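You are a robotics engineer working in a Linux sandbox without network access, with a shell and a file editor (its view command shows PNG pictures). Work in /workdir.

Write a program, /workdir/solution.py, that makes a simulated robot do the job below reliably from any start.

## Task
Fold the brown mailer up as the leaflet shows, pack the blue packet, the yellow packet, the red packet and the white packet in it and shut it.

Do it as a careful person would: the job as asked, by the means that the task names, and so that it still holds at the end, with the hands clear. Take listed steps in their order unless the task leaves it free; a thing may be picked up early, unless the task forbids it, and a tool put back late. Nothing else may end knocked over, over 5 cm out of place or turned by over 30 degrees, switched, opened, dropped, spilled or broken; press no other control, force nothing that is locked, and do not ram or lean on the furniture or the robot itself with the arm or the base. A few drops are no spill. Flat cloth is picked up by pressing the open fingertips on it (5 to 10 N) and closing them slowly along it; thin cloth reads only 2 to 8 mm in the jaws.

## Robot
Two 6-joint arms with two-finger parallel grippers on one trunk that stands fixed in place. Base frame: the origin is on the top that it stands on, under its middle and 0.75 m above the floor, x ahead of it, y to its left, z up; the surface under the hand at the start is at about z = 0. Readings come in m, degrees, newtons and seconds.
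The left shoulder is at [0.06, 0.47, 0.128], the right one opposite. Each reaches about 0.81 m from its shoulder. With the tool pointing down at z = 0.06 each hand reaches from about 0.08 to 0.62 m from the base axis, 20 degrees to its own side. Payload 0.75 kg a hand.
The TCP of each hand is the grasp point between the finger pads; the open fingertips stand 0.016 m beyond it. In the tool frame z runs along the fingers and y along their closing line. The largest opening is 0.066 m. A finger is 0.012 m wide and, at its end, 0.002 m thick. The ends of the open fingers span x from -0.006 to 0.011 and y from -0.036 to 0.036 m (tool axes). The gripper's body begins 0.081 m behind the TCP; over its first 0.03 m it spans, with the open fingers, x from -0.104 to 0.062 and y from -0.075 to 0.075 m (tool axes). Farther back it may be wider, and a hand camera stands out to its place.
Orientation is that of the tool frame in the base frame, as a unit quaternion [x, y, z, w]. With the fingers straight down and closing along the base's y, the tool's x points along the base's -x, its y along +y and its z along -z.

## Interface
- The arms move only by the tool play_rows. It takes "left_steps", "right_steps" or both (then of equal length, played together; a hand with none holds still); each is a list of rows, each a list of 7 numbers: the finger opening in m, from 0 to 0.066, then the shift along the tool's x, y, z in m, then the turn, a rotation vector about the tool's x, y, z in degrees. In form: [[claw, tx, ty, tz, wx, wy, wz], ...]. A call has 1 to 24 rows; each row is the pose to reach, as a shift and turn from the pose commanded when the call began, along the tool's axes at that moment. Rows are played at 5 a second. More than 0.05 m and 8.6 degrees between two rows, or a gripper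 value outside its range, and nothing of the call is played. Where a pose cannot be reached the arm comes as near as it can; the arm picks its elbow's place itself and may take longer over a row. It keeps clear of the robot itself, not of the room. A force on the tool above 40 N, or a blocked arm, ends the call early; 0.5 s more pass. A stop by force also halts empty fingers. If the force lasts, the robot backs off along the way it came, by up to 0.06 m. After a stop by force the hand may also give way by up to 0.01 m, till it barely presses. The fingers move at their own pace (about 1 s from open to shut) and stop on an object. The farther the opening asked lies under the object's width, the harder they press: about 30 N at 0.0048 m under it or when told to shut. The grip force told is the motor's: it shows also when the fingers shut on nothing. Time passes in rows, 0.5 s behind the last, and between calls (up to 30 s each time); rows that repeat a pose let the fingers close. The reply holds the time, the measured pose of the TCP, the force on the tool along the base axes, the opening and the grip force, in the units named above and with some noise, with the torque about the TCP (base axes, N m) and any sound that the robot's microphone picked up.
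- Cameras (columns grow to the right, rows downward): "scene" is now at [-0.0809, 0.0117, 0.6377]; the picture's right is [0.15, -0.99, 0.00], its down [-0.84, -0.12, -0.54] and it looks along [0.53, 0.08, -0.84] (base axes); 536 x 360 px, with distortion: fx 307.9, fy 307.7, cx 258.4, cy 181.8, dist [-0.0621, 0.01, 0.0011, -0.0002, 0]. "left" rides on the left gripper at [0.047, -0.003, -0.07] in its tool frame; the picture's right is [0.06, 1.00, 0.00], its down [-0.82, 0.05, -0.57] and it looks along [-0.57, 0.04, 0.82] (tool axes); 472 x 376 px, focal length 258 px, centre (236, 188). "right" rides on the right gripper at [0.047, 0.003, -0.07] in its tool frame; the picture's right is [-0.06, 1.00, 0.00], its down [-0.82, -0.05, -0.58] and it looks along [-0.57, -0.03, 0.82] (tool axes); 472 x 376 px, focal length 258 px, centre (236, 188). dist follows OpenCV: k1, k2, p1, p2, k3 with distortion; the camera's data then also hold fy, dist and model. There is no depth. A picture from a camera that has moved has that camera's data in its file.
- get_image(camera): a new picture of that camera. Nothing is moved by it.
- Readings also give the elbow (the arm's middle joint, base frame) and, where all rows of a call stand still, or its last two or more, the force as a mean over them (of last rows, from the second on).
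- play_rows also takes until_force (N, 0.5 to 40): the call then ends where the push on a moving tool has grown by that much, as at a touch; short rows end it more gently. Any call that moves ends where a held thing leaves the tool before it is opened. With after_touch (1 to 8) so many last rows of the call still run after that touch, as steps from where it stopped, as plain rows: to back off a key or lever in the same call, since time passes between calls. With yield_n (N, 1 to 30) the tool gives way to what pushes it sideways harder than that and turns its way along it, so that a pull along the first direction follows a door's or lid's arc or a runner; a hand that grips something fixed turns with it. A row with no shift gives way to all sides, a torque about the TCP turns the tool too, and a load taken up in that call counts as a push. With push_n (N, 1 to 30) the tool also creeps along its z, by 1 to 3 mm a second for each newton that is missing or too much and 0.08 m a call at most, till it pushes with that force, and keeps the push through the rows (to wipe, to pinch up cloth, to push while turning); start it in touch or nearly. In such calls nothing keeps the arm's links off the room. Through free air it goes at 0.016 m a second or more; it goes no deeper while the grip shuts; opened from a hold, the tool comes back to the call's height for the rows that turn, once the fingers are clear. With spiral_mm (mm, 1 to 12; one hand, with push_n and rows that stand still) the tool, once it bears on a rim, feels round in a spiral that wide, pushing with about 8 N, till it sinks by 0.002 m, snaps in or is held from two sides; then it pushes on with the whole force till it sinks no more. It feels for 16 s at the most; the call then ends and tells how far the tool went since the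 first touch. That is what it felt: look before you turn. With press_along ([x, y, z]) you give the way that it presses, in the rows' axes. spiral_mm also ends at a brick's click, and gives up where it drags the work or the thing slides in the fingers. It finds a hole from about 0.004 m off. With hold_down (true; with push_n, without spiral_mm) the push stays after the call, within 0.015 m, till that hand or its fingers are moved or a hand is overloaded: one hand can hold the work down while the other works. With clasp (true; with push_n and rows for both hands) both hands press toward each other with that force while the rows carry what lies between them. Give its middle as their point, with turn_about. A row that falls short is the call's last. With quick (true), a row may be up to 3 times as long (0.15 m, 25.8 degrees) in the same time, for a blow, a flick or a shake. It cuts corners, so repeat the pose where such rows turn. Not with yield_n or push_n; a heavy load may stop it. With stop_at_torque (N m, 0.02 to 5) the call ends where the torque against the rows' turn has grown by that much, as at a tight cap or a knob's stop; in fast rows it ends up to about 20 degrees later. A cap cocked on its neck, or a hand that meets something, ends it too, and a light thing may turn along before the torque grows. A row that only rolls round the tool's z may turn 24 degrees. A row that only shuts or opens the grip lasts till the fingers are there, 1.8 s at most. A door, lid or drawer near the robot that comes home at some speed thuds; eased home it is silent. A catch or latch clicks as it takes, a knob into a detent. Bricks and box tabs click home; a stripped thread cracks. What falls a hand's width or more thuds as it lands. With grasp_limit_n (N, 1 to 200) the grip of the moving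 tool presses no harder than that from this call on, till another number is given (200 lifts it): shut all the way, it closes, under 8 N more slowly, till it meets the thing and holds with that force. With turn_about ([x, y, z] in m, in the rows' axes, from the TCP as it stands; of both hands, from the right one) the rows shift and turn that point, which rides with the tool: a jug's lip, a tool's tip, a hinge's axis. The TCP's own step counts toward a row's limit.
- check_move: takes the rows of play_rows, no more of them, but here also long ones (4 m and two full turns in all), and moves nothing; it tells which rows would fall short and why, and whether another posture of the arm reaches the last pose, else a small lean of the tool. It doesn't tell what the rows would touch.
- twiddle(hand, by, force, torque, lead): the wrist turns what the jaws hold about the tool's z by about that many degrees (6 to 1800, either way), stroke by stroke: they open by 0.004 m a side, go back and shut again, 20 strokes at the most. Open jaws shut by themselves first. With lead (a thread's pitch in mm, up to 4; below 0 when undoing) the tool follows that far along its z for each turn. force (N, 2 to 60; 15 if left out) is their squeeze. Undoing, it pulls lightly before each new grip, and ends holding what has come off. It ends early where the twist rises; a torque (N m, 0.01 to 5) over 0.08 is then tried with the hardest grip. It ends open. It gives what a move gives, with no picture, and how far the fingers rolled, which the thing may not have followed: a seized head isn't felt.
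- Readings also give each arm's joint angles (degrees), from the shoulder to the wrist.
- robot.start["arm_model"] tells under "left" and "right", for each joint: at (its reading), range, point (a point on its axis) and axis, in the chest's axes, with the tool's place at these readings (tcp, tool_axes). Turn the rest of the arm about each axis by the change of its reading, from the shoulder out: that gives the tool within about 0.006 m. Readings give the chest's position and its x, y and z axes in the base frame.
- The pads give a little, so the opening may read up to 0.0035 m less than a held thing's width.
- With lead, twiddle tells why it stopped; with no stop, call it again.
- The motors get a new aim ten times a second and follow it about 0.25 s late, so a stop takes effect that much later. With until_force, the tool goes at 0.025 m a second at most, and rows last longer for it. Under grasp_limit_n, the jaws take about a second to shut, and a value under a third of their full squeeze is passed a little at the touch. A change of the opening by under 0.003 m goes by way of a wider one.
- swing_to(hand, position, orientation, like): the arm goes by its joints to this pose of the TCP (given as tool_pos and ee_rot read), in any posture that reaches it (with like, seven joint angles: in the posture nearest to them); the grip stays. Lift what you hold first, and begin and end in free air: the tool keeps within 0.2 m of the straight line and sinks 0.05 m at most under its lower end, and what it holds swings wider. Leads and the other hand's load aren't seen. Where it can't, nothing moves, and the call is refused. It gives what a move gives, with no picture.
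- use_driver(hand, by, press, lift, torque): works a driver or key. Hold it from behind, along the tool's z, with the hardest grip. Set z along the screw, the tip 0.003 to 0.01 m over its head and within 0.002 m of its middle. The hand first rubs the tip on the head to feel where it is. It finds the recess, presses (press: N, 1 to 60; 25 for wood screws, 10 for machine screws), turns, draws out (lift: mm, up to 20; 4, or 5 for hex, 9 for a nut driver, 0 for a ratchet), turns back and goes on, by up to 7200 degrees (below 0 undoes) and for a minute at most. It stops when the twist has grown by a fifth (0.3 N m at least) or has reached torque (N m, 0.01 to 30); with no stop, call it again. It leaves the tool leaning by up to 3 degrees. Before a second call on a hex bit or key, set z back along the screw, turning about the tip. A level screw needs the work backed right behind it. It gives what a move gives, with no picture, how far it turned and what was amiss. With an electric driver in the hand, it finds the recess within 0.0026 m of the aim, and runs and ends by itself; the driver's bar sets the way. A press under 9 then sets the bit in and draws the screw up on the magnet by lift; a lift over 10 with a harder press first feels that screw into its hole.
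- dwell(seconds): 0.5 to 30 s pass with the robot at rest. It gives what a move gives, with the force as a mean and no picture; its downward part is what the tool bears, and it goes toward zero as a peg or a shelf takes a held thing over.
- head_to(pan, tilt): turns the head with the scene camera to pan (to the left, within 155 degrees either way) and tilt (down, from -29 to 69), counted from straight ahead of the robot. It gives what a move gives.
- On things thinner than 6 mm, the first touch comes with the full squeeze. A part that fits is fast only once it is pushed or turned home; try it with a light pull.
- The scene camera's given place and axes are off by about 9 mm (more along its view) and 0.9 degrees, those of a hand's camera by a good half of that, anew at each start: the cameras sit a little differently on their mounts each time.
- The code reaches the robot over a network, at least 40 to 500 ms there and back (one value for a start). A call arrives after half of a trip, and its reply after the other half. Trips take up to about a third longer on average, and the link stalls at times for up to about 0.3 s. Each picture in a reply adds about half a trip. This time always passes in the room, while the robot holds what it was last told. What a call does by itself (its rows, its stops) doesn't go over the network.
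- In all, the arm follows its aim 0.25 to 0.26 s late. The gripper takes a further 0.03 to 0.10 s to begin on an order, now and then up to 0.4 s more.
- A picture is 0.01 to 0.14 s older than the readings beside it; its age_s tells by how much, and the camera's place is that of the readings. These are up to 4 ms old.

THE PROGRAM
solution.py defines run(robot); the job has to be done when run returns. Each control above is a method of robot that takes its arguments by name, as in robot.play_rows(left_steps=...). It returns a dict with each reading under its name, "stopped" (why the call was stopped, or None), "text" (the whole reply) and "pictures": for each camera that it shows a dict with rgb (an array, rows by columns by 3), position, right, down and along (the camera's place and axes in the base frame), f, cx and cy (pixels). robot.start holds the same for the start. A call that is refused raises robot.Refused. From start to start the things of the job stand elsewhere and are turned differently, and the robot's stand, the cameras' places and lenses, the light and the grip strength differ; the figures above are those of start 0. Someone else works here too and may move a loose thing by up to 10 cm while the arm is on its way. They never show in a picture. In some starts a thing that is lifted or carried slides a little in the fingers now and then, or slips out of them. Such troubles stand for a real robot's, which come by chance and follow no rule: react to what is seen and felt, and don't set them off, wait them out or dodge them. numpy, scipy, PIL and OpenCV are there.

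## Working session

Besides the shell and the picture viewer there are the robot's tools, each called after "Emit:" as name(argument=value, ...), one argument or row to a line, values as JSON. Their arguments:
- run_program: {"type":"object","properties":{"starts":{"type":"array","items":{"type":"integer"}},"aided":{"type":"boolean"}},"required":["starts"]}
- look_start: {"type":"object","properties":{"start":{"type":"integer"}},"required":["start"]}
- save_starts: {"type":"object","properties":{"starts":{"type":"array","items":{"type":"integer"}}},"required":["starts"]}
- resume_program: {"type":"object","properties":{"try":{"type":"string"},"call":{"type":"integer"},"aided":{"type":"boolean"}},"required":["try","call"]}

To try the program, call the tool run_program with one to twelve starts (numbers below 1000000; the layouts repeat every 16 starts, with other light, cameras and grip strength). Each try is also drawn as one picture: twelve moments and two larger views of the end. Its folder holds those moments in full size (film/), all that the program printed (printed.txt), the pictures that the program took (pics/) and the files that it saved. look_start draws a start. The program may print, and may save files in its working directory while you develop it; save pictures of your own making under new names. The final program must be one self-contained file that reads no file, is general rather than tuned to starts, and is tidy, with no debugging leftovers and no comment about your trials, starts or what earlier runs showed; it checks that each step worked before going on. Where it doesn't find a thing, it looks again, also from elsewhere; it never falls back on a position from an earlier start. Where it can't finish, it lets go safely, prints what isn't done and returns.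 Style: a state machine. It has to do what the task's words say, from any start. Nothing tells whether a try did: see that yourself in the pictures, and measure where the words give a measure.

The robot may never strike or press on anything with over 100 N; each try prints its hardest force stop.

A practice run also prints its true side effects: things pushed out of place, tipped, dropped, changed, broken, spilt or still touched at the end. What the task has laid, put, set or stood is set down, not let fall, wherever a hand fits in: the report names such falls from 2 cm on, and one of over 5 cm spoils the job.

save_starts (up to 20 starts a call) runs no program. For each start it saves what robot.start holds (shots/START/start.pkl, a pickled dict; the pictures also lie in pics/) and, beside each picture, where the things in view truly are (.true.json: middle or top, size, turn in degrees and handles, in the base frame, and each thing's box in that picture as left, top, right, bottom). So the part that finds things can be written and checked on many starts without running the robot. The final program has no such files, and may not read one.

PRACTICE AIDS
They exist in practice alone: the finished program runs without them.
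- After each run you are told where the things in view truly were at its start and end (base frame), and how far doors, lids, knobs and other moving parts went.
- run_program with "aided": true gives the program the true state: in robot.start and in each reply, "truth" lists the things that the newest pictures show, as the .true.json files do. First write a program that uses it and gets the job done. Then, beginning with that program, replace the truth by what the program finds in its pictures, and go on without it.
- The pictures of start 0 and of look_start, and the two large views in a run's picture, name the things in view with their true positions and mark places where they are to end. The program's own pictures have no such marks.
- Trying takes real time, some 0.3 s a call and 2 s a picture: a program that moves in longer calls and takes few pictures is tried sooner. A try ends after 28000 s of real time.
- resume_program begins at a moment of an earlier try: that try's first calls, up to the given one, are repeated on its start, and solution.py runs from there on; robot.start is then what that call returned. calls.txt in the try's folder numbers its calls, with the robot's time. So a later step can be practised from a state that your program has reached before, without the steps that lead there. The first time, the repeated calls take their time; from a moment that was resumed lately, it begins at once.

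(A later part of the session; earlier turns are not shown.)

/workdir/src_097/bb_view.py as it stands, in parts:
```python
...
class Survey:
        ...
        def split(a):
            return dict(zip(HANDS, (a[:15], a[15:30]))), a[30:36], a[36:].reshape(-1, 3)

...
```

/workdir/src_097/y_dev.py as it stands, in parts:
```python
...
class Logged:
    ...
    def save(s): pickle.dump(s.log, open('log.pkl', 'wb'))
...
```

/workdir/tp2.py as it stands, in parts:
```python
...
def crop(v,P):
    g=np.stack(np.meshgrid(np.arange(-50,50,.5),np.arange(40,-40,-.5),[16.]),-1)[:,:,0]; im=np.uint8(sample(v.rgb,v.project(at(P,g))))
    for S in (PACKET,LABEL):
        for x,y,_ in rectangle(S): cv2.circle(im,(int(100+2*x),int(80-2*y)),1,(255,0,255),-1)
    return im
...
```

```bash
cd /workdir && cat src/m_job.py
```

```text
# ---------------------------------------------------------------- the job

SPREAD_PLACE = flat(125, 195, -70)   # where the flat blank fits between the arms and the leaflet
FRONT_PLACE = flat(250, 120, -81)    # where the right wrist can follow the front wall
WORK_AREA = (GROUND[..., 0] < 480) & (GROUND[..., 1] < 440) | (GROUND[..., 1] < 200)
PARKING = {'left': (440, 470, 0), 'right': (260, -50, 0)}
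INSIDE = np.array([90, 60])
TRIES = 6


def footprint(places, margin):
    """The part of the table that the flat blank covers at any of these places, with a margin."""
    right = np.vstack(RIGHT_OUTLINE)
    outline = np.pad(np.vstack([right, right[::-1] * [-1, 1]]), ((0, 0), (0, 1)))
    covered = np.zeros(GROUND.shape[:2], np.uint8)
    for place in places:
        cv2.fillPoly(covered, [np.int32([cell_of(point)[::-1] for point in at(place, outline)])], 1)
    return grown(covered > 0, margin)


def near(place, goal, distance, angle):
    change = inv(goal) @ place
    return np.linalg.norm(change[:3, 3]) < distance and abs(heading(change[:3, 0])) < angle


class Job:
    """The state machine. Each state does what is left of its step, checks it and returns the next state.
    A state that runs into trouble is entered again once the hands have let go."""

    def __init__(self, robot):
        self.robot, self.rig = robot, Rig(robot)
        self.survey = self.room = self.mailer = self.site = None
        self.packed = {}

    def run(self):
        state, failures = self.find_things, Counter()
        while state:
            try:
                state = state()
            except (Trouble, self.robot.Refused, ValueError) as trouble:  # ValueError: a fit had nothing to go by
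                step = state.__name__.replace('_', ' ')
                print(f'{step}: {trouble}')
                failures[step] += 1
                self.let_go()
                if failures[step] >= TRIES:
                    print(f'Not done: "{step}" and the steps after it. Packed: {", ".join(self.packed) or "nothing"}.')
                    return
        print('The mailer is folded, packed and shut.')

    def let_go(self):
        """Puts back a packet that is held, frees both hands and takes them away."""
        rig = self.rig
        for side in (1, -1) * 2:
            arm = hand_at(rig, side)
            with suppress(Trouble, self.robot.Refused):
                if arm.load is not None and arm.width > 34:
                    rig.move(arm, above(arm.goal, 90))
                    retire(rig, self.mailer.box, side)
                    put(rig, arm, arm.load[0])
                arm.load = None
                if not near(arm.goal, REST[arm.hand], 20, 20):
                    withdraw(rig, arm, 80, min(arm.width + 20, OPEN) if arm.width > 1.2 else None)
                    retire(rig, flat(*self.mailer.box[:2, 3], -90) if self.mailer else SPREAD_PLACE, side)

    def scene(self, pan=25):
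        self.robot.head_to(pan=pan, tilt=60)
        return self.rig.look('scene')

    def locate_blank(self):
        for pan in (25, 50, 0):
            view = self.scene(pan)
            place = find_blank(view)
            if place is not None:
                self.survey.new_place(place)
                if self.survey.add(view):
                    self.survey.solve()
                    self.robot.head_to(pan=25, tilt=60)
                    self.mailer = Mailer(self.rig, self.survey.place)
                    return self.mailer.box
        raise Trouble('the flat mailer is not to be seen')

    def locate_packets(self, colours):
        packets = {}
        for pan in (25, 55, -20):
            packets = {**find_packets(self.scene(pan)), **packets}
            if set(colours) <= set(packets):
                break
        self.robot.head_to(pan=25, tilt=60)
        for hand, x, y in (('left', 520, 330), ('left', 330, 520), ('left', 230, 250), ('right', 280, -90), ('right', 120, -90)):
            if not set(colours) <= set(packets):
                arm = self.rig.arms[hand]
                travel(self.rig, arm, raised(lookout(arm, flat(x, y, 0)), 110), OPEN)
                packets = {**find_packets(self.rig.look(hand)), **find_packets(self.rig.look('scene')), **packets}
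                travel(self.rig, arm, REST[hand])
        for colour in colours:
            require(colour in packets, f'the {colour} packet is not to be seen')
        return {colour: packets[colour] for colour in colours}

    def hand_for(self, place):
        left, right = (easiest(arm, self.room, place, ALL_HOLDS)[0] for arm in self.rig.arms.values())
        return self.rig.left if left <= max(right, 90) else self.rig.right

    def park(self, colour, place, taken):
        """Moves a packet to free mat outside the taken area, if possible where the left hand can easily take it up."""
        rig, room, arm = self.rig, self.room, self.hand_for(place)
        view = rig.look('scene')
        own = np.linalg.norm(GROUND - place[:3, 3], axis=2) < 55
        spots = GROUND[~grown(~bare_mat(view) & ~own, 52) & ~taken]
        spots = spots[np.argsort(np.linalg.norm(spots - PARKING[arm.hand], axis=1))]
        pick(rig, arm, room, colour, place, ALL_HOLDS)
        _, hold = arm.load
        next_holds = [level._replace(tilt=tilt) for level in LEVEL_HOLDS for tilt in ((0,) if arm is rig.left else (14, 28, 41))]
        for limit, spot, turn in itertools.product((45, np.inf), spots[:1500:15], (0, 35, -35, 70, -70)):
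            goal = flat(*spot[:2], heading(spot - SHOULDER['left']) + turn)
            goal = min(goal, goal @ rot(Z, 180), key=lambda goal: effort(arm, room, goal, hold))
            if effort(arm, room, goal, hold) < 120 and all(
                    easiest(rig.left, room, frame(x * X) @ goal, next_holds)[0] <= limit for x in (12, -12)):
                return put(rig, arm, goal)
        raise Trouble(f'there is no free place for the {colour} packet')

    def clear(self, area, taken):
        """Parks all packets that lie in the area, first those that the left hand can take."""
        for _ in range(3 * len(COLOURS)):
            packets = [entry for entry in self.locate_packets(COLOURS).items() if area[cell_of(entry[1][:3, 3])]]
            if not packets:
                return
            self.park(*max(packets, key=lambda entry: (self.hand_for(entry[1]) is self.rig.left, entry[1][1, 3])), taken)
        raise Trouble('the packets are still in the way')

    def bring(self, grip, goal):
        """Carries the mailer to the goal with this grip on it, and keeps hold of it."""
        mailer = self.mailer
        grip.settle(mailer.look())
        for _ in range(3):
            if not near(mailer.box, goal, 9, 3.5):
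                mailer.box = blend(mailer.box, goal, 0.6)
                grip.carry(goal)
                grip.settle(mailer.look())
                require(grip.arm.width > 0.9, 'the mailer slipped out of the fingers')
        require(near(mailer.box, goal, 18, 7), 'the mailer did not follow the hand')
        return grip

    def take_by_flap(self, goal):
        return self.bring(hold_flap(self.rig, self.mailer.box, self.mailer.hinge), goal)

    def take_by_side(self, side):
        return self.bring(hold_side(self.rig, self.mailer.box, side), self.site)

    def is_curled(self, side):
        return self.mailer.angles['top', side] + self.mailer.angles['inner', side] > 50

    def is_lifted(self, side):
        return self.mailer.angles['outer', side] >= (20 if self.is_curled(side) else 30)

    def curl_side(self, side):
        mailer, curled = self.mailer, self.is_curled(side)
        mailer.angles.update({('top', side): 45, ('inner', side): 55})
        curl_side(self.rig, mailer.box, side, curled)

    def lock_side(self, side):
        pinch_side(self.rig, self.mailer.box, side)
        seat_side(self.rig, self.mailer.box, side)
        require('click' in self.rig.heard, 'the tabs did not click into the floor')
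        self.rig.heard = ''
        self.mailer.lock(side)
        retire(self.rig, self.mailer.box, side)

    def fold_wing(self, side):
        rig, mailer, wing = self.rig, self.mailer, ('wing', side)
        mailer.recheck(wing)
        if mailer.angles[wing] < 78:
            wall = self.take_by_side(-side)
            fold_wing(rig, mailer.box, side, mailer.hinge)
            retire(rig, mailer.box, side)
            wall.release()
            mailer.look({wing: 90})
        require(mailer.angles[wing] >= 78, 'a wing of the lid does not stay folded')

    def note_packed(self, guesses=()):
        """Notes which packets lie in the mailer, and where."""
        box = self.mailer.look()
        for colour, place in find_packets(self.rig.look('scene'), [box @ guess for guess in guesses], PACKET[2]).items():
            if np.all(np.abs(at(inv(box), place[:3, 3])[:2]) < INSIDE):
                self.packed[colour] = inv(box) @ place

    def lid_is_shut(self):
        rig, mailer = self.rig, self.mailer
        mailer.inspect_lid(view_side(rig, mailer.box, -1, 200))
        travel(rig, rig.left, REST['left'])
        return mailer.angles['lid'] > 85

    # The states, in their order.

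    def find_things(self):
        rig = self.rig
        for arm in rig.arms.values():
            rig.swing(arm, REST[arm.hand])
        self.survey = Survey(rig)
        self.locate_blank()
        survey_arms(rig, self.survey)
        self.room = Room(self.scene(10))
        self.site = flat(np.clip(at(self.room.leaflet, LEAFLET * (-.3, -.5, 0))[0] - 182, 224, 235), 82, -90)
        return self.spread_blank

    def spread_blank(self):
        for _ in range(4):
            place = self.locate_blank()
            if near(place, SPREAD_PLACE, 20, 6):
                return self.clear_work_area
            sweep = [blend(place, SPREAD_PLACE, t) for t in np.linspace(0, 1, 30)]
            self.clear(footprint(sweep, 50), footprint(sweep, 62) | grown(WORK_AREA, 12) & (GROUND[..., 1] > 20))
            place = self.mailer.look()
            facing = near(place, SPREAD_PLACE, np.inf, 120)
            slots = SlotGrip(self.rig, place, 1 if facing else -1)
            slots.slide(blend(place, SPREAD_PLACE, 1 if facing else 0.5))
            slots.release()
            travel(self.rig, self.rig.left, REST['left'], level=90)
        raise Trouble('the blank does not follow the hand')

    def clear_work_area(self):
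        place = self.locate_blank()
        survey_arms(self.rig, self.survey)
        self.clear(WORK_AREA, footprint([place], 62) | grown(WORK_AREA, 12) & (GROUND[..., 1] > 20))
        return self.raise_back_wall

    def raise_back_wall(self):
        rig, mailer = self.rig, self.mailer
        mailer.recheck('back')
        start = mailer.angles['back']
        if start > 66:
            return self.raise_front_wall
        slots = SlotGrip(rig, mailer.box, 1)
        slots.slide(SPREAD_PLACE)
        box = mailer.look()
        slots.settle(box)
        if start < 25:
            get_under_ear(rig, slots, 1, 18)
        else:
            reach_ear(rig, box, 1, start)
        require(rig.left.width > 39.5, 'the blank slipped out of the fingers')
        slots.bear(3)
        grasp_ear(rig, box, 1, start)
        roll_wall(rig, box, 1, start, 62)
        roll_wall(rig, box, 1, 62, 45, load=0)
        slots.release()
        press(rig, rig.left, box @ tool(-1, (-35, -50, CARD), 110, 25, -70))
        roll_wall(rig, box, 1, 45, 125, down=8)
        rig.move(rig.left, WAIT, box @ tool(-1, (-10, -125, 60), 110, 15, -70), box @ tool(-1, (130, -220, 150), 110, 0, -90))
        roll_wall(rig, box, 1, 125, 146, down=8)
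        let_ear_go(rig, box, 1)
        retire(rig, box, -1)
        mailer.look({'back': 73})
        require(mailer.angles['back'] > 62, 'the back wall does not stay up')
        return self.raise_front_wall

    def raise_front_wall(self):
        rig, mailer = self.rig, self.mailer
        mailer.recheck('front')
        start = mailer.angles['front']
        flap = self.take_by_flap(FRONT_PLACE)
        if start < 25:
            get_under_ear(rig, flap, -1, 32)
        else:
            reach_ear(rig, flap.box, -1, start)
        flap.bear(4)
        grasp_ear(rig, flap.box, -1, start)
        flap.release()
        hold_floor(rig, mailer.look(), -1, 20, 22)
        box = mailer.look()
        rig.move(rig.right, Step(None, 14), WAIT)
        grasp_ear(rig, box, -1, start, reach=12)
        roll_wall(rig, box, -1, start, 60)
        roll_wall(rig, box, -1, 60, 146)
        let_ear_go(rig, box, -1)
        leave_floor(rig, box, -1)
        mailer.look({'front': 75})
        require(mailer.angles['front'] > 58, 'the front wall does not stay up')
        return self.fold_ears

    def fold_ears(self):
        rig, mailer = self.rig, self.mailer
        if not near(mailer.look(), self.site, 18, 7):
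            self.take_by_flap(self.site).release()
        for side in (1, -1):
            ears = {(wall + ' ear', side): (wall, end) for wall, end in (('front', -1), ('back', 1))
                    if mailer.angles[wall + ' ear', side] < 68}
            if ears:
                hold_floor(rig, mailer.look(), -side)
                box = mailer.look()
                for wall, end in ears.values():
                    fold_ear(rig, box, side, end, np.clip(mailer.angles[wall], 62, 74))
                mailer.inspect(view_side(rig, box, side, 110), {'back': 62, **dict.fromkeys(ears, 88)})
                retire(rig, box, side)
                leave_floor(rig, box, -side)
                require(all(mailer.angles[ear] >= 68 for ear in ears), 'an ear does not stay folded')
        return self.roll_right_wall

    def roll_right_wall(self):
        rig, mailer, outer = self.rig, self.mailer, ('outer', 1)
        if outer in mailer.fixed:
            return self.roll_left_wall
        mailer.recheck(outer, ('top', 1), ('inner', 1))
        if not self.is_lifted(1):
            flap = self.take_by_flap(self.site)
            get_under_side(rig, flap, 1)
            flap.bear(3)
            flap.release()
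            hold_floor(rig, mailer.look({outer: 8}), -1)
            raise_side(rig, mailer.look(), 1)
            leave_floor(rig, mailer.box, -1)
            mailer.look({outer: 45})
            require(self.is_lifted(1), 'the right wall was not lifted')
        box = mailer.box
        press_ears(rig, box)
        for wall, roll in ((86, 0), (88, 7), (90, 13), (93, 18)):
            rig.move(rig.left, *[ear_rods(box, 0, wall, roll / 3, 9, roll)] * 2)
            mailer.look({'back': 85, 'front': 85})
            if mailer.angles['back'] > 84.5:
                break
        require(mailer.angles['back'] > 82, 'the back wall did not come upright')
        self.curl_side(1)
        ease_front_ear(rig, box, wall, roll)
        self.lock_side(1)
        rig.move(rig.left, raised(rig.left.goal, 40))
        retire(rig, box, -1)
        return self.roll_left_wall

    def roll_left_wall(self):
        rig, mailer, outer = self.rig, self.mailer, ('outer', -1)
        if outer in mailer.fixed:
            return self.pack
        mailer.recheck(outer, ('top', -1), ('inner', -1))
        wall = self.take_by_side(1)
        if not self.is_lifted(-1):
            square_ears(rig, mailer.box)
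            get_under_side(rig, wall, -1)
            wall.bear(6)
            raise_side(rig, mailer.look({outer: 8}), -1)
            mailer.look({outer: 45})
            require(self.is_lifted(-1), 'the left wall was not lifted')
        self.curl_side(-1)
        self.lock_side(-1)
        wall.release()
        return self.pack

    def pack(self):
        rig, moved = self.rig, Counter()
        self.note_packed()
        while len(self.packed) < len(COLOURS):
            colour = min((colour for colour in COLOURS if colour not in self.packed), key=lambda colour: moved[colour] > 1)
            place = self.locate_packets([colour])[colour]
            hold = LEVEL_HOLDS[int(place[:3, 0] @ (place[:3, 3] - SHOULDER['left']) < 0)]
            if effort(rig.left, self.room, place, hold) > 60:
                moved[colour] += 1
                require(moved[colour] < 5, f'the {colour} packet cannot be brought within easy reach')
                self.park(colour, place, grown(WORK_AREA, 12))
                continue
            pick(rig, rig.left, self.room, colour, place, LEVEL_HOLDS)
            u, back, height = free_seat(list(self.packed.values()))
            stow(rig, self.mailer.box, u, back, height)
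            self.note_packed([flat(u, 34 if back else -20, 0)])
            require(colour in self.packed, f'the {colour} packet is not in the mailer')
        return self.fold_left_wing

    def fold_left_wing(self):
        self.fold_wing(-1)
        return self.fold_tuck_flap

    def fold_tuck_flap(self):
        rig, mailer = self.rig, self.mailer
        mailer.recheck('flap')
        if mailer.angles['flap'] < 34:
            wall = self.take_by_side(1)
            crease_flap(rig, mailer.box, mailer.hinge, mailer.angles['flap'])
            retire(rig, mailer.box, -1)
            wall.release()
            mailer.look({'flap': 57})
            if mailer.angles['lid'] < 10:
                seat_side(rig, mailer.box, 1, slant=25)
                retire(rig, mailer.box, 1)
        require(mailer.angles['flap'] >= 34, 'the tuck flap does not stay folded')
        return self.fold_right_wing

    def fold_right_wing(self):
        self.fold_wing(1)
        return self.shut_lid

    def shut_lid(self):
        rig, mailer = self.rig, self.mailer
        if mailer.angles['lid'] > 10 and self.lid_is_shut():
            return None
        tucked = mailer.angles['lid'] > 66
        back_up(rig, mailer.look(), mailer.angles['back'])
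        box = mailer.look()
        wall, lid, flap = (mailer.angles[name] for name in ('back', 'lid', 'flap'))
        mailer.angles.update(lid=90, flap=88)
        if tucked:
            travel(rig, rig.left, box @ tool(-1, (0, -50, 160), 180, 20, 180), 44)
        else:
            tuck_flap(rig, box, wall, lid, flap)
        press_lid(rig, box)
        rig.move(rig.right, frame(box[:3, :3] @ (100, 12, 50)) @ rig.right.goal)
        retire(rig, box, 1)
        require(self.lid_is_shut(), 'the lid does not stay shut')
        return None


def run(robot):
    Job(robot).run()
```

```bash
cd /workdir && cat strip.py ends.py mk.sh; cat src/y_dev.py; ls runs/098_start90063/pics/*.png | tail -45 | xargs -n1 basename | tr '\n' ' '
```

```text
import sys,glob
from PIL import Image,ImageDraw
r,a,b=sys.argv[1],int(sys.argv[2]),int(sys.argv[3])
fs=[f for f in sorted(glob.glob(f'runs/{r}/pics/*.png')) if a<=int(f.split('/')[-1][:3])<=b]
W,H=360,285; n=4
im=Image.new('RGB',(W*n,H*((len(fs)+n-1)//n)))
for i,f in enumerate(fs):
    p=Image.open(f)
    if 'scene' in f: p=p.crop((180,50,420,240))
    im.paste(p.resize((W,H),Image.LANCZOS),(W*(i%n),H*(i//n))); ImageDraw.Draw(im).text((W*(i%n)+3,H*(i//n)+3),f.split('/')[-1],fill='yellow')
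im.save('v/strip.png')
import sys,glob,os
from PIL import Image,ImageDraw
runs=sorted(glob.glob(f'runs/{sys.argv[1]}_start*'))
W=260;H=200
im=Image.new('RGB',(W*6,H*((len(runs)+1)//2)))
for i,r in enumerate(runs):
    sc=sorted(glob.glob(r+'/pics/*_scene.png')); lf=sorted(glob.glob(r+'/pics/*_left.png')); fl=sorted(glob.glob(r+'/film/*.png'))
    a=Image.open(sc[-1]).crop((190,60,430,245)).resize((W,H),Image.LANCZOS)
    b=Image.open(lf[-1]).resize((W,H),Image.LANCZOS)
    c=Image.open(fl[-1]); w,h=c.size; c=c.crop((int(w*.3),int(h*.25),int(w*.8),int(h*.8))).resize((W,H),Image.LANCZOS)
    for k,p in enumerate((a,b,c)): im.paste(p,(W*(3*(i%2)+k),H*(i//2)))
    ImageDraw.Draw(im).text((W*3*(i%2)+3,H*(i//2)+3),r.split('_')[-1],fill='yellow')
im.save('v/ends.png')
#!/bin/bash
export LC_ALL=C
# mk.sh "python lines" : solution.py = sources + dev logger + settings (RESUME='run/state'; UNTIL='state'; TRIES=n; def main(job))
cat src/[a-y]*.py > solution.py; echo "$1" >> solution.py; python3 -m py_compile solution.py


import pickle, sys, os, traceback
np.set_printoptions(suppress=True, precision=1, linewidth=200)
class Logged:
    def __init__(s, robot):
        s._r = robot; s.start = s.last = robot.start; s.Refused = robot.Refused; s.log = [('start', {}, robot.start)]; s.said = s.extra = 0
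        s.queue = []
    def __getattr__(s, n):
        def f(**kw):
            r = s.replayed(n) if s.queue else getattr(s._r, n)(**kw); s.log.append((n, kw, r)); s.last = r
            if r.get('stopped'): print('STOP', len(s.log) - 1, r['stopped'])
            for w in ('out of reach', 'click', 'thud'):
                if w in r['text'] and n != 'check_move' and s.said < 8: s.said += w == 'out of reach'; print('TEXT', len(s.log) - 1, [l[:200] for l in r['text'].split('\n') if w in l])
            return r
        return f
    def replayed(s, n): m, kw, r = s.queue.pop(0); assert m == n, (m, n); s.queue or (print('LIVE'), s._r.get_image(camera='scene')); return r
    def save(s): pickle.dump(s.log, open('log.pkl', 'wb'))
SHOWN = {}
TRUE = {}
def true_angles(r):
    o = {}; T = r.get('truth', []); M = [t for t in T if t['name'] == 'brown mailer']
    for t in T:
        if M and t['name'].endswith(' ear'):
            ax = np.array(t['axis']); end = 1 if 'back' in t['name'] else -1; ax *= -end * (1 if 'right' in t['name'] else -1)
            o['bw' if end > 0 else 'fw'] = round(heading((end * ax @ rot(Z, M[0]['yaw'])[:3, 1], ax[2])))
    for t in T:
        if 'now' in t and 'mailer' in t['name']: o[''.join(w[0] for w in t['name'].split()[2:])] = t['now']
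    return o
def angles(r):
    o = ['M%d,%d,%d/%d/%d' % (*[round(1000 * c) for c in t['centre']], t['yaw'], t['tilt']) for t in r.get('truth', []) if t['name'] == 'brown mailer']
    if o == SHOWN.get('M'): o = []
    elif o: SHOWN['M'] = list(o)
    for k, v in sorted(true_angles(r).items()):
        if abs(v - SHOWN.get(k, 0)) > 0.9: SHOWN[k] = v; o.append('%s=%.0f' % (k, v))
    return ' '.join(o)
def show(rig, tag, *arms):
    print(len(rig.robot.log) - 1, tag, *['%s e%.0f,%.0f,%.0f F%.0f,%.0f,%.0f w%.1f' % (a.hand[0], *a.tip - a.goal[:3, 3], *a.force, a.width) for a in arms], angles(rig.robot.last))
import inspect, time
STATES = 'find_things spread_blank clear_work_area raise_back_wall raise_front_wall fold_ears roll_right_wall roll_left_wall pack fold_left_wing fold_tuck_flap fold_right_wing shut_lid'.split()
class Halt(Exception): pass
def short(n): return {'front': 'fw', 'back': 'bw', 'lid': 'l', 'flap': 'tf'}[n] if isinstance(n, str) else ' rl'[n[1]] + {'front ear': 'fe', 'back ear': 'be', 'outer': 'ow', 'top': 'wt', 'inner': 'iw', 'wing': 'lw'}[n[0]]
def xyz(T): return np.r_[T[:2, 3], heading(T[:3, 0])]
def true_thing(robot, name):
    for n, kw, r in robot.log[::-1]:
        for t in r.get('truth', []):
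            if t['name'] == name: return flat(1000 * t['centre'][0], 1000 * t['centre'][1], t['yaw'])
class P(pickle.Pickler):
    def persistent_id(s, o): return 'r' if isinstance(o, Logged) else o.__name__ if isinstance(o, type) and globals().get(o.__name__) is o and o.__name__ not in ('Counter',) else None
class U(pickle.Unpickler):
    def persistent_load(s, i): return s.robot if i == 'r' else globals()[i]
def instrument(L, until):
    play, look = Rig.play, Mailer.look
    def play2(rig, paths, *a, **k):
        try: play(rig, paths, *a, **k)
        finally:
            f = sys._getframe(1); names = []
            while f and len(names) < 4: names.append(f.f_code.co_name); f = f.f_back
            names = [n for n in names if n != 'move']; show(rig, ' .' + '<'.join(names[:2] if names[0] in ('travel', 'withdraw', '__init__', 'carry', 'hover') else names[:1]), *paths)
    def look2(m, *a, **k):
        try: return look(m, *a, **k)
        finally:
            T, A = true_thing(L, "brown mailer"), {k: v for n, kw, r in L.log for k, v in true_angles(r).items()}
            print(len(L.log) - 1, 'LOOK', sys._getframe(1).f_code.co_name, 'q%d' % getattr(m, 'quality', 0), '%d,%d,%d' % tuple(xyz(m.box)), '' if T is None else 'err %.1f,%.1f,%.1f' % tuple(wrap(xyz(m.box) - xyz(T))),
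                  *['%s=%.0f' % (short(n), v) + ('(%.0f)' % A[short(n)] if short(n) in A else '') for n, v in m.angles.items() if (abs(v - A.get(short(n), v)) > (2 if n in ('back', 'lid') else 7) if A else abs(v) > 5 and n not in m.fixed)])
    insp = Mailer.inspect
    def insp2(m, view, expected):
        insp(m, view, expected); A = {k: v for n, kw, r in L.log for k, v in true_angles(r).items()}
        print(len(L.log) - 1, 'INSPECT', *['%s=%.0f(%.0f)' % (short(n), m.angles[n], A.get(short(n), -1)) for n in expected])
    lid = Mailer.inspect_lid
    def lid2(m, view): lid(m, view); print(len(L.log) - 1, 'INSPECT lid', m.angles['lid'])
    Mailer.inspect_lid = lid2
    Rig.play, Mailer.look, Mailer.inspect = play2, look2, insp2
    for name in STATES:
        def wrapped(job, name=name, f=getattr(Job, name), count=Counter()):
            call = len(L.log) - 1 + L.extra; count[name] += 1; tag = name + (str(count[name]) if count[name] > 1 else '')
            P(open(tag + '.st', 'wb')).dump((job, call)); SHOWN.clear(); print(len(L.log) - 1, 'STATE', tag, 'call', call, angles(L.last))
            if name == until: raise Halt
            return f(job)
        wrapped.__name__ = name; setattr(Job, name, wrapped)
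def run(robot):
    L = Logged(robot); sys.stdout = open('out.txt', 'w', buffering=1); instrument(L, UNTIL)
    try:
        if RESUME:
            u = U(open('/workdir/runs/' + RESUME + '.st', 'rb')); u.robot = L; job, call = u.load()
            old = pickle.load(open('/workdir/runs/' + RESUME.split('/')[0] + '/log.pkl', 'rb')); L.log = old[:call + 1]; L.last = L.log[-1][2]; L.queue = old[call + 1:UPTO + 1]
            if not hasattr(job.rig, 'gains'): job.packed = {}; job.rig.gains = {(v.arm.hand if v.arm else 'scene'): CARD_COLOUR / np.median(sample(v.picture['rgb'], m.pixels - 6 * m.normals), 0) for v, _, m in job.survey.sightings}
            job.find_things = getattr(job, RESUME.split('/')[1].rstrip('0123456789'))
        else: job = Job(L)
        main(job) if 'main' in globals() else job.run()
    except Halt: pass
    except Exception as e: print('EXC', repr(e), [(f.name, f.lineno) for f in traceback.extract_tb(e.__traceback__)][1:])
    finally:
        SHOWN.clear(); B = true_thing(L, 'brown mailer')
        print('END', angles(L.last), *['%s %d,%d,%d' % (c[0], *xyz(inv(B) @ true_thing(L, c + ' packet'))) for c in COLOURS if B is not None and true_thing(L, c + ' packet') is not None]); L.save()
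Arm.squeeze = 200
RESUME = UNTIL = None; UPTO = 0
410_scene.png 412_scene.png 415_left.png 430_scene.png 431_scene.png 433_scene.png 436_left.png 449_scene.png 450_scene.png 452_scene.png 455_left.png 469_scene.png 470_scene.png 471_scene.png 474_scene.png 485_scene.png 486_scene.png 489_scene.png 501_scene.png 510_scene.png 513_scene.png 524_scene.png 525_scene.png 529_scene.png 550_left.png 553_left.png 555_scene.png 559_scene.png 573_left.png 576_left.png 578_scene.png 582_scene.png 591_left.png 594_left.png 596_scene.png 600_scene.png 609_left.png 612_left.png 614_scene.png 618_scene.png 627_left.png 630_left.png 632_scene.png 636_scene.png 645_left.png 
```

```bash
cd /workdir && python3 - <<'E'
from PIL import Image
import glob
def g(r,n): return Image.open(f'runs/098_start{r}/pics/{n}.png')
print([f.split('/')[-1] for f in sorted(glob.glob('runs/098_start80063/pics/*.png'))][-10:])
im=Image.new('RGB',(1560,1000))
im.paste(g(90063,'529_scene').crop((220,80,390,230)).resize((520,460),Image.LANCZOS),(0,0))
im.paste(g(90063,'550_left').crop((150,70,370,270)).resize((520,460),Image.LANCZOS),(520,0))
im.paste(g(90063,'555_scene').crop((220,80,390,230)).resize((520,460),Image.LANCZOS),(1040,0))
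im.paste(g(90063,'469_scene').crop((220,80,390,230)).resize((520,460),Image.LANCZOS),(0,480))
im.paste(g(90063,'645_left').crop((150,70,370,270)).resize((520,460),Image.LANCZOS),(520,480))
im.paste(g(90063,'632_scene').crop((220,80,390,230)).resize((520,460),Image.LANCZOS),(1040,480))
im.save('v/a.png')
E
tail -130 runs/098_start90063/calls.txt | cut -c1-260 | head -60
```

```text
['485_scene.png', '487_scene.png', '499_scene.png', '508_scene.png', '511_scene.png', '522_scene.png', '523_scene.png', '527_scene.png', '545_left.png', '548_left.png']
481 1119.7 s play_rows
482 1122.3 s play_rows
483 1123.3 s play_rows
484 1126.5 s play_rows
485 1128.7 s play_rows
486 1130.2 s play_rows
487 1135.8 s play_rows
488 1136.1 s get_image
489 1139.5 s get_image
490 1145.8 s play_rows
491 1147.8 s play_rows
492 1148.7 s play_rows
493 1149.0 s get_image
494 1153.2 s play_rows
495 1156.4 s play_rows
496 1157.6 s play_rows
497 1159.0 s play_rows
498 1160.3 s play_rows
499 1162.0 s play_rows
500 1163.3 s play_rows
501 1164.8 s play_rows
502 1166.5 s play_rows
503 1167.5 s play_rows
504 1168.5 s swing_to
505 1169.5 s swing_to
506 1170.5 s play_rows
507 1173.3 s play_rows
508 1175.5 s play_rows
509 1176.8 s play_rows
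510 1178.8 s play_rows
511 1179.8 s play_rows
512 1183.0 s play_rows
513 1185.4 s play_rows
514 1185.7 s get_image
515 1192.2 s play_rows
516 1195.3 s play_rows
517 1195.6 s get_image
518 1201.9 s play_rows
519 1202.2 s get_image
520 1208.2 s play_rows
521 1210.0 s play_rows
522 1211.0 s play_rows
523 1211.3 s get_image
524 1215.2 s play_rows
525 1218.4 s play_rows
526 1219.6 s play_rows
527 1221.0 s play_rows
528 1222.2 s play_rows
529 1223.5 s play_rows
530 1226.5 s play_rows
531 1228.7 s play_rows
532 1230.1 s play_rows
533 1231.9 s play_rows
534 1233.1 s play_rows
535 1236.3 s play_rows
536 1238.7 s play_rows
537 1239.0 s get_image
538 1245.4 s play_rows
539 1248.6 s play_rows
540 1248.9 s get_image
```

View /workdir/v/a.png

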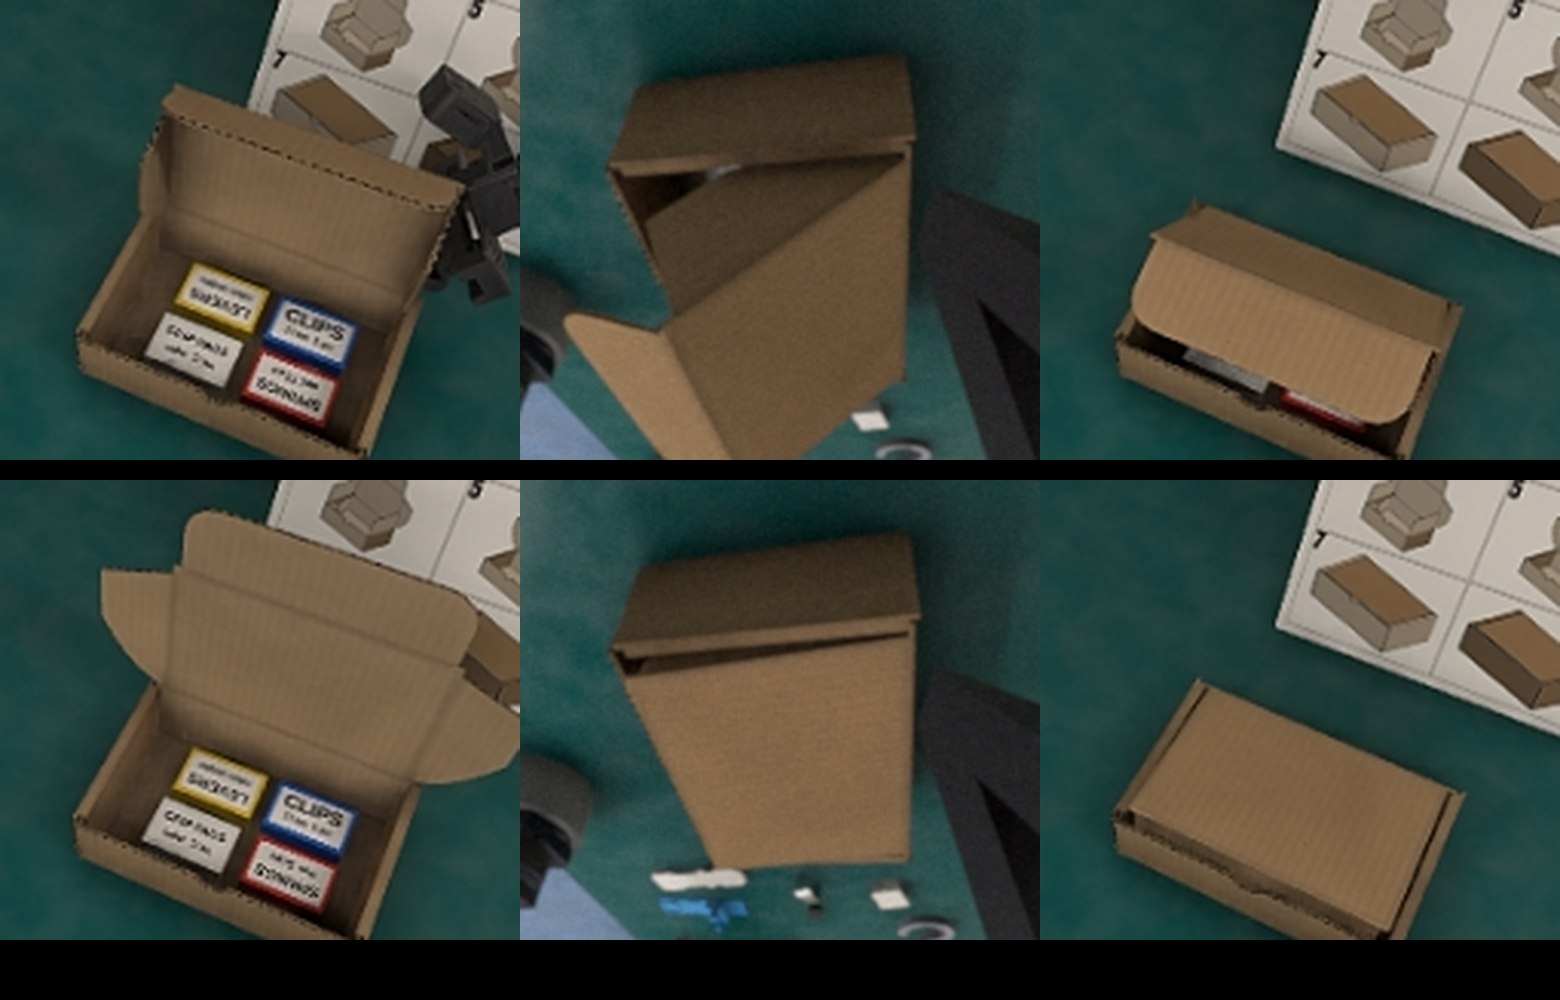

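```bash
cd /workdir && ls runs/098_start90063 runs/098_start90063/film; cat runs/098_start90063/pics/529_scene.json; echo; cat runs/098_start90063/pics/555_scene.json; python3 - <<'E'
from PIL import Image, ImageEnhance
def g(r,n): return ImageEnhance.Brightness(Image.open(f'runs/098_start{r}/pics/{n}.png').convert('RGB')).enhance(1.7)
im=Image.new('RGB',(1560,1100))
for i,n in enumerate(['525_scene','529_scene','555_scene','559_scene']):
    im.paste(g(90063,n).crop((235,140,365,230)).resize((780,540),Image.BICUBIC),(780*(i%2),550*(i//2)))
im.save('v/a.png')
E
grep -n "PACKET\b" src/bd_table.py | head -3
```

```text
runs/098_start90063:
calls.txt
film
film.png
pics
printed.txt
solution.py

runs/098_start90063/film:
00_0s.png
01_182s.png
02_394s.png
03_634s.png
04_799s.png
05_904s.png
06_987s.png
07_1095s.png
08_1149s.png
09_1265s.png
10_1352s.png
11_1436s.png
{"position": [-0.0939, 0.0307, 0.6404], "right": [0.4214, -0.9069, 0.0], "down": [-0.786, -0.3652, -0.4989], "along": [0.4524, 0.2102, -0.8667], "f": 292.4, "cx": 258.4, "cy": 181.8, "fy": 292.2, "dist": [-0.0621, 0.01, 0.0011, -0.0002, 0], "model": "radial", "age_s": 0.072}
{"position": [-0.0939, 0.0307, 0.6404], "right": [0.4214, -0.9069, 0.0], "down": [-0.786, -0.3652, -0.4989], "along": [0.4524, 0.2102, -0.8667], "f": 292.4, "cx": 258.4, "cy": 181.8, "fy": 292.2, "dist": [-0.0621, 0.01, 0.0011, -0.0002, 0], "model": "radial", "age_s": 0.074}6:PACKET, LABEL = np.array([65, 42, 16.]), np.array([59, 36, 16.])
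42:    r, g, b = (colours(PACKET - (2, 2, 0), PACKET - (0, 0, 7)) / np.percentile(colours(LABEL - (14, 14, 0)), 75, axis=0)).T
50:    points, tangents = along_edges(rectangle(PACKET if colour == 'white' else LABEL), 3, 4)
```

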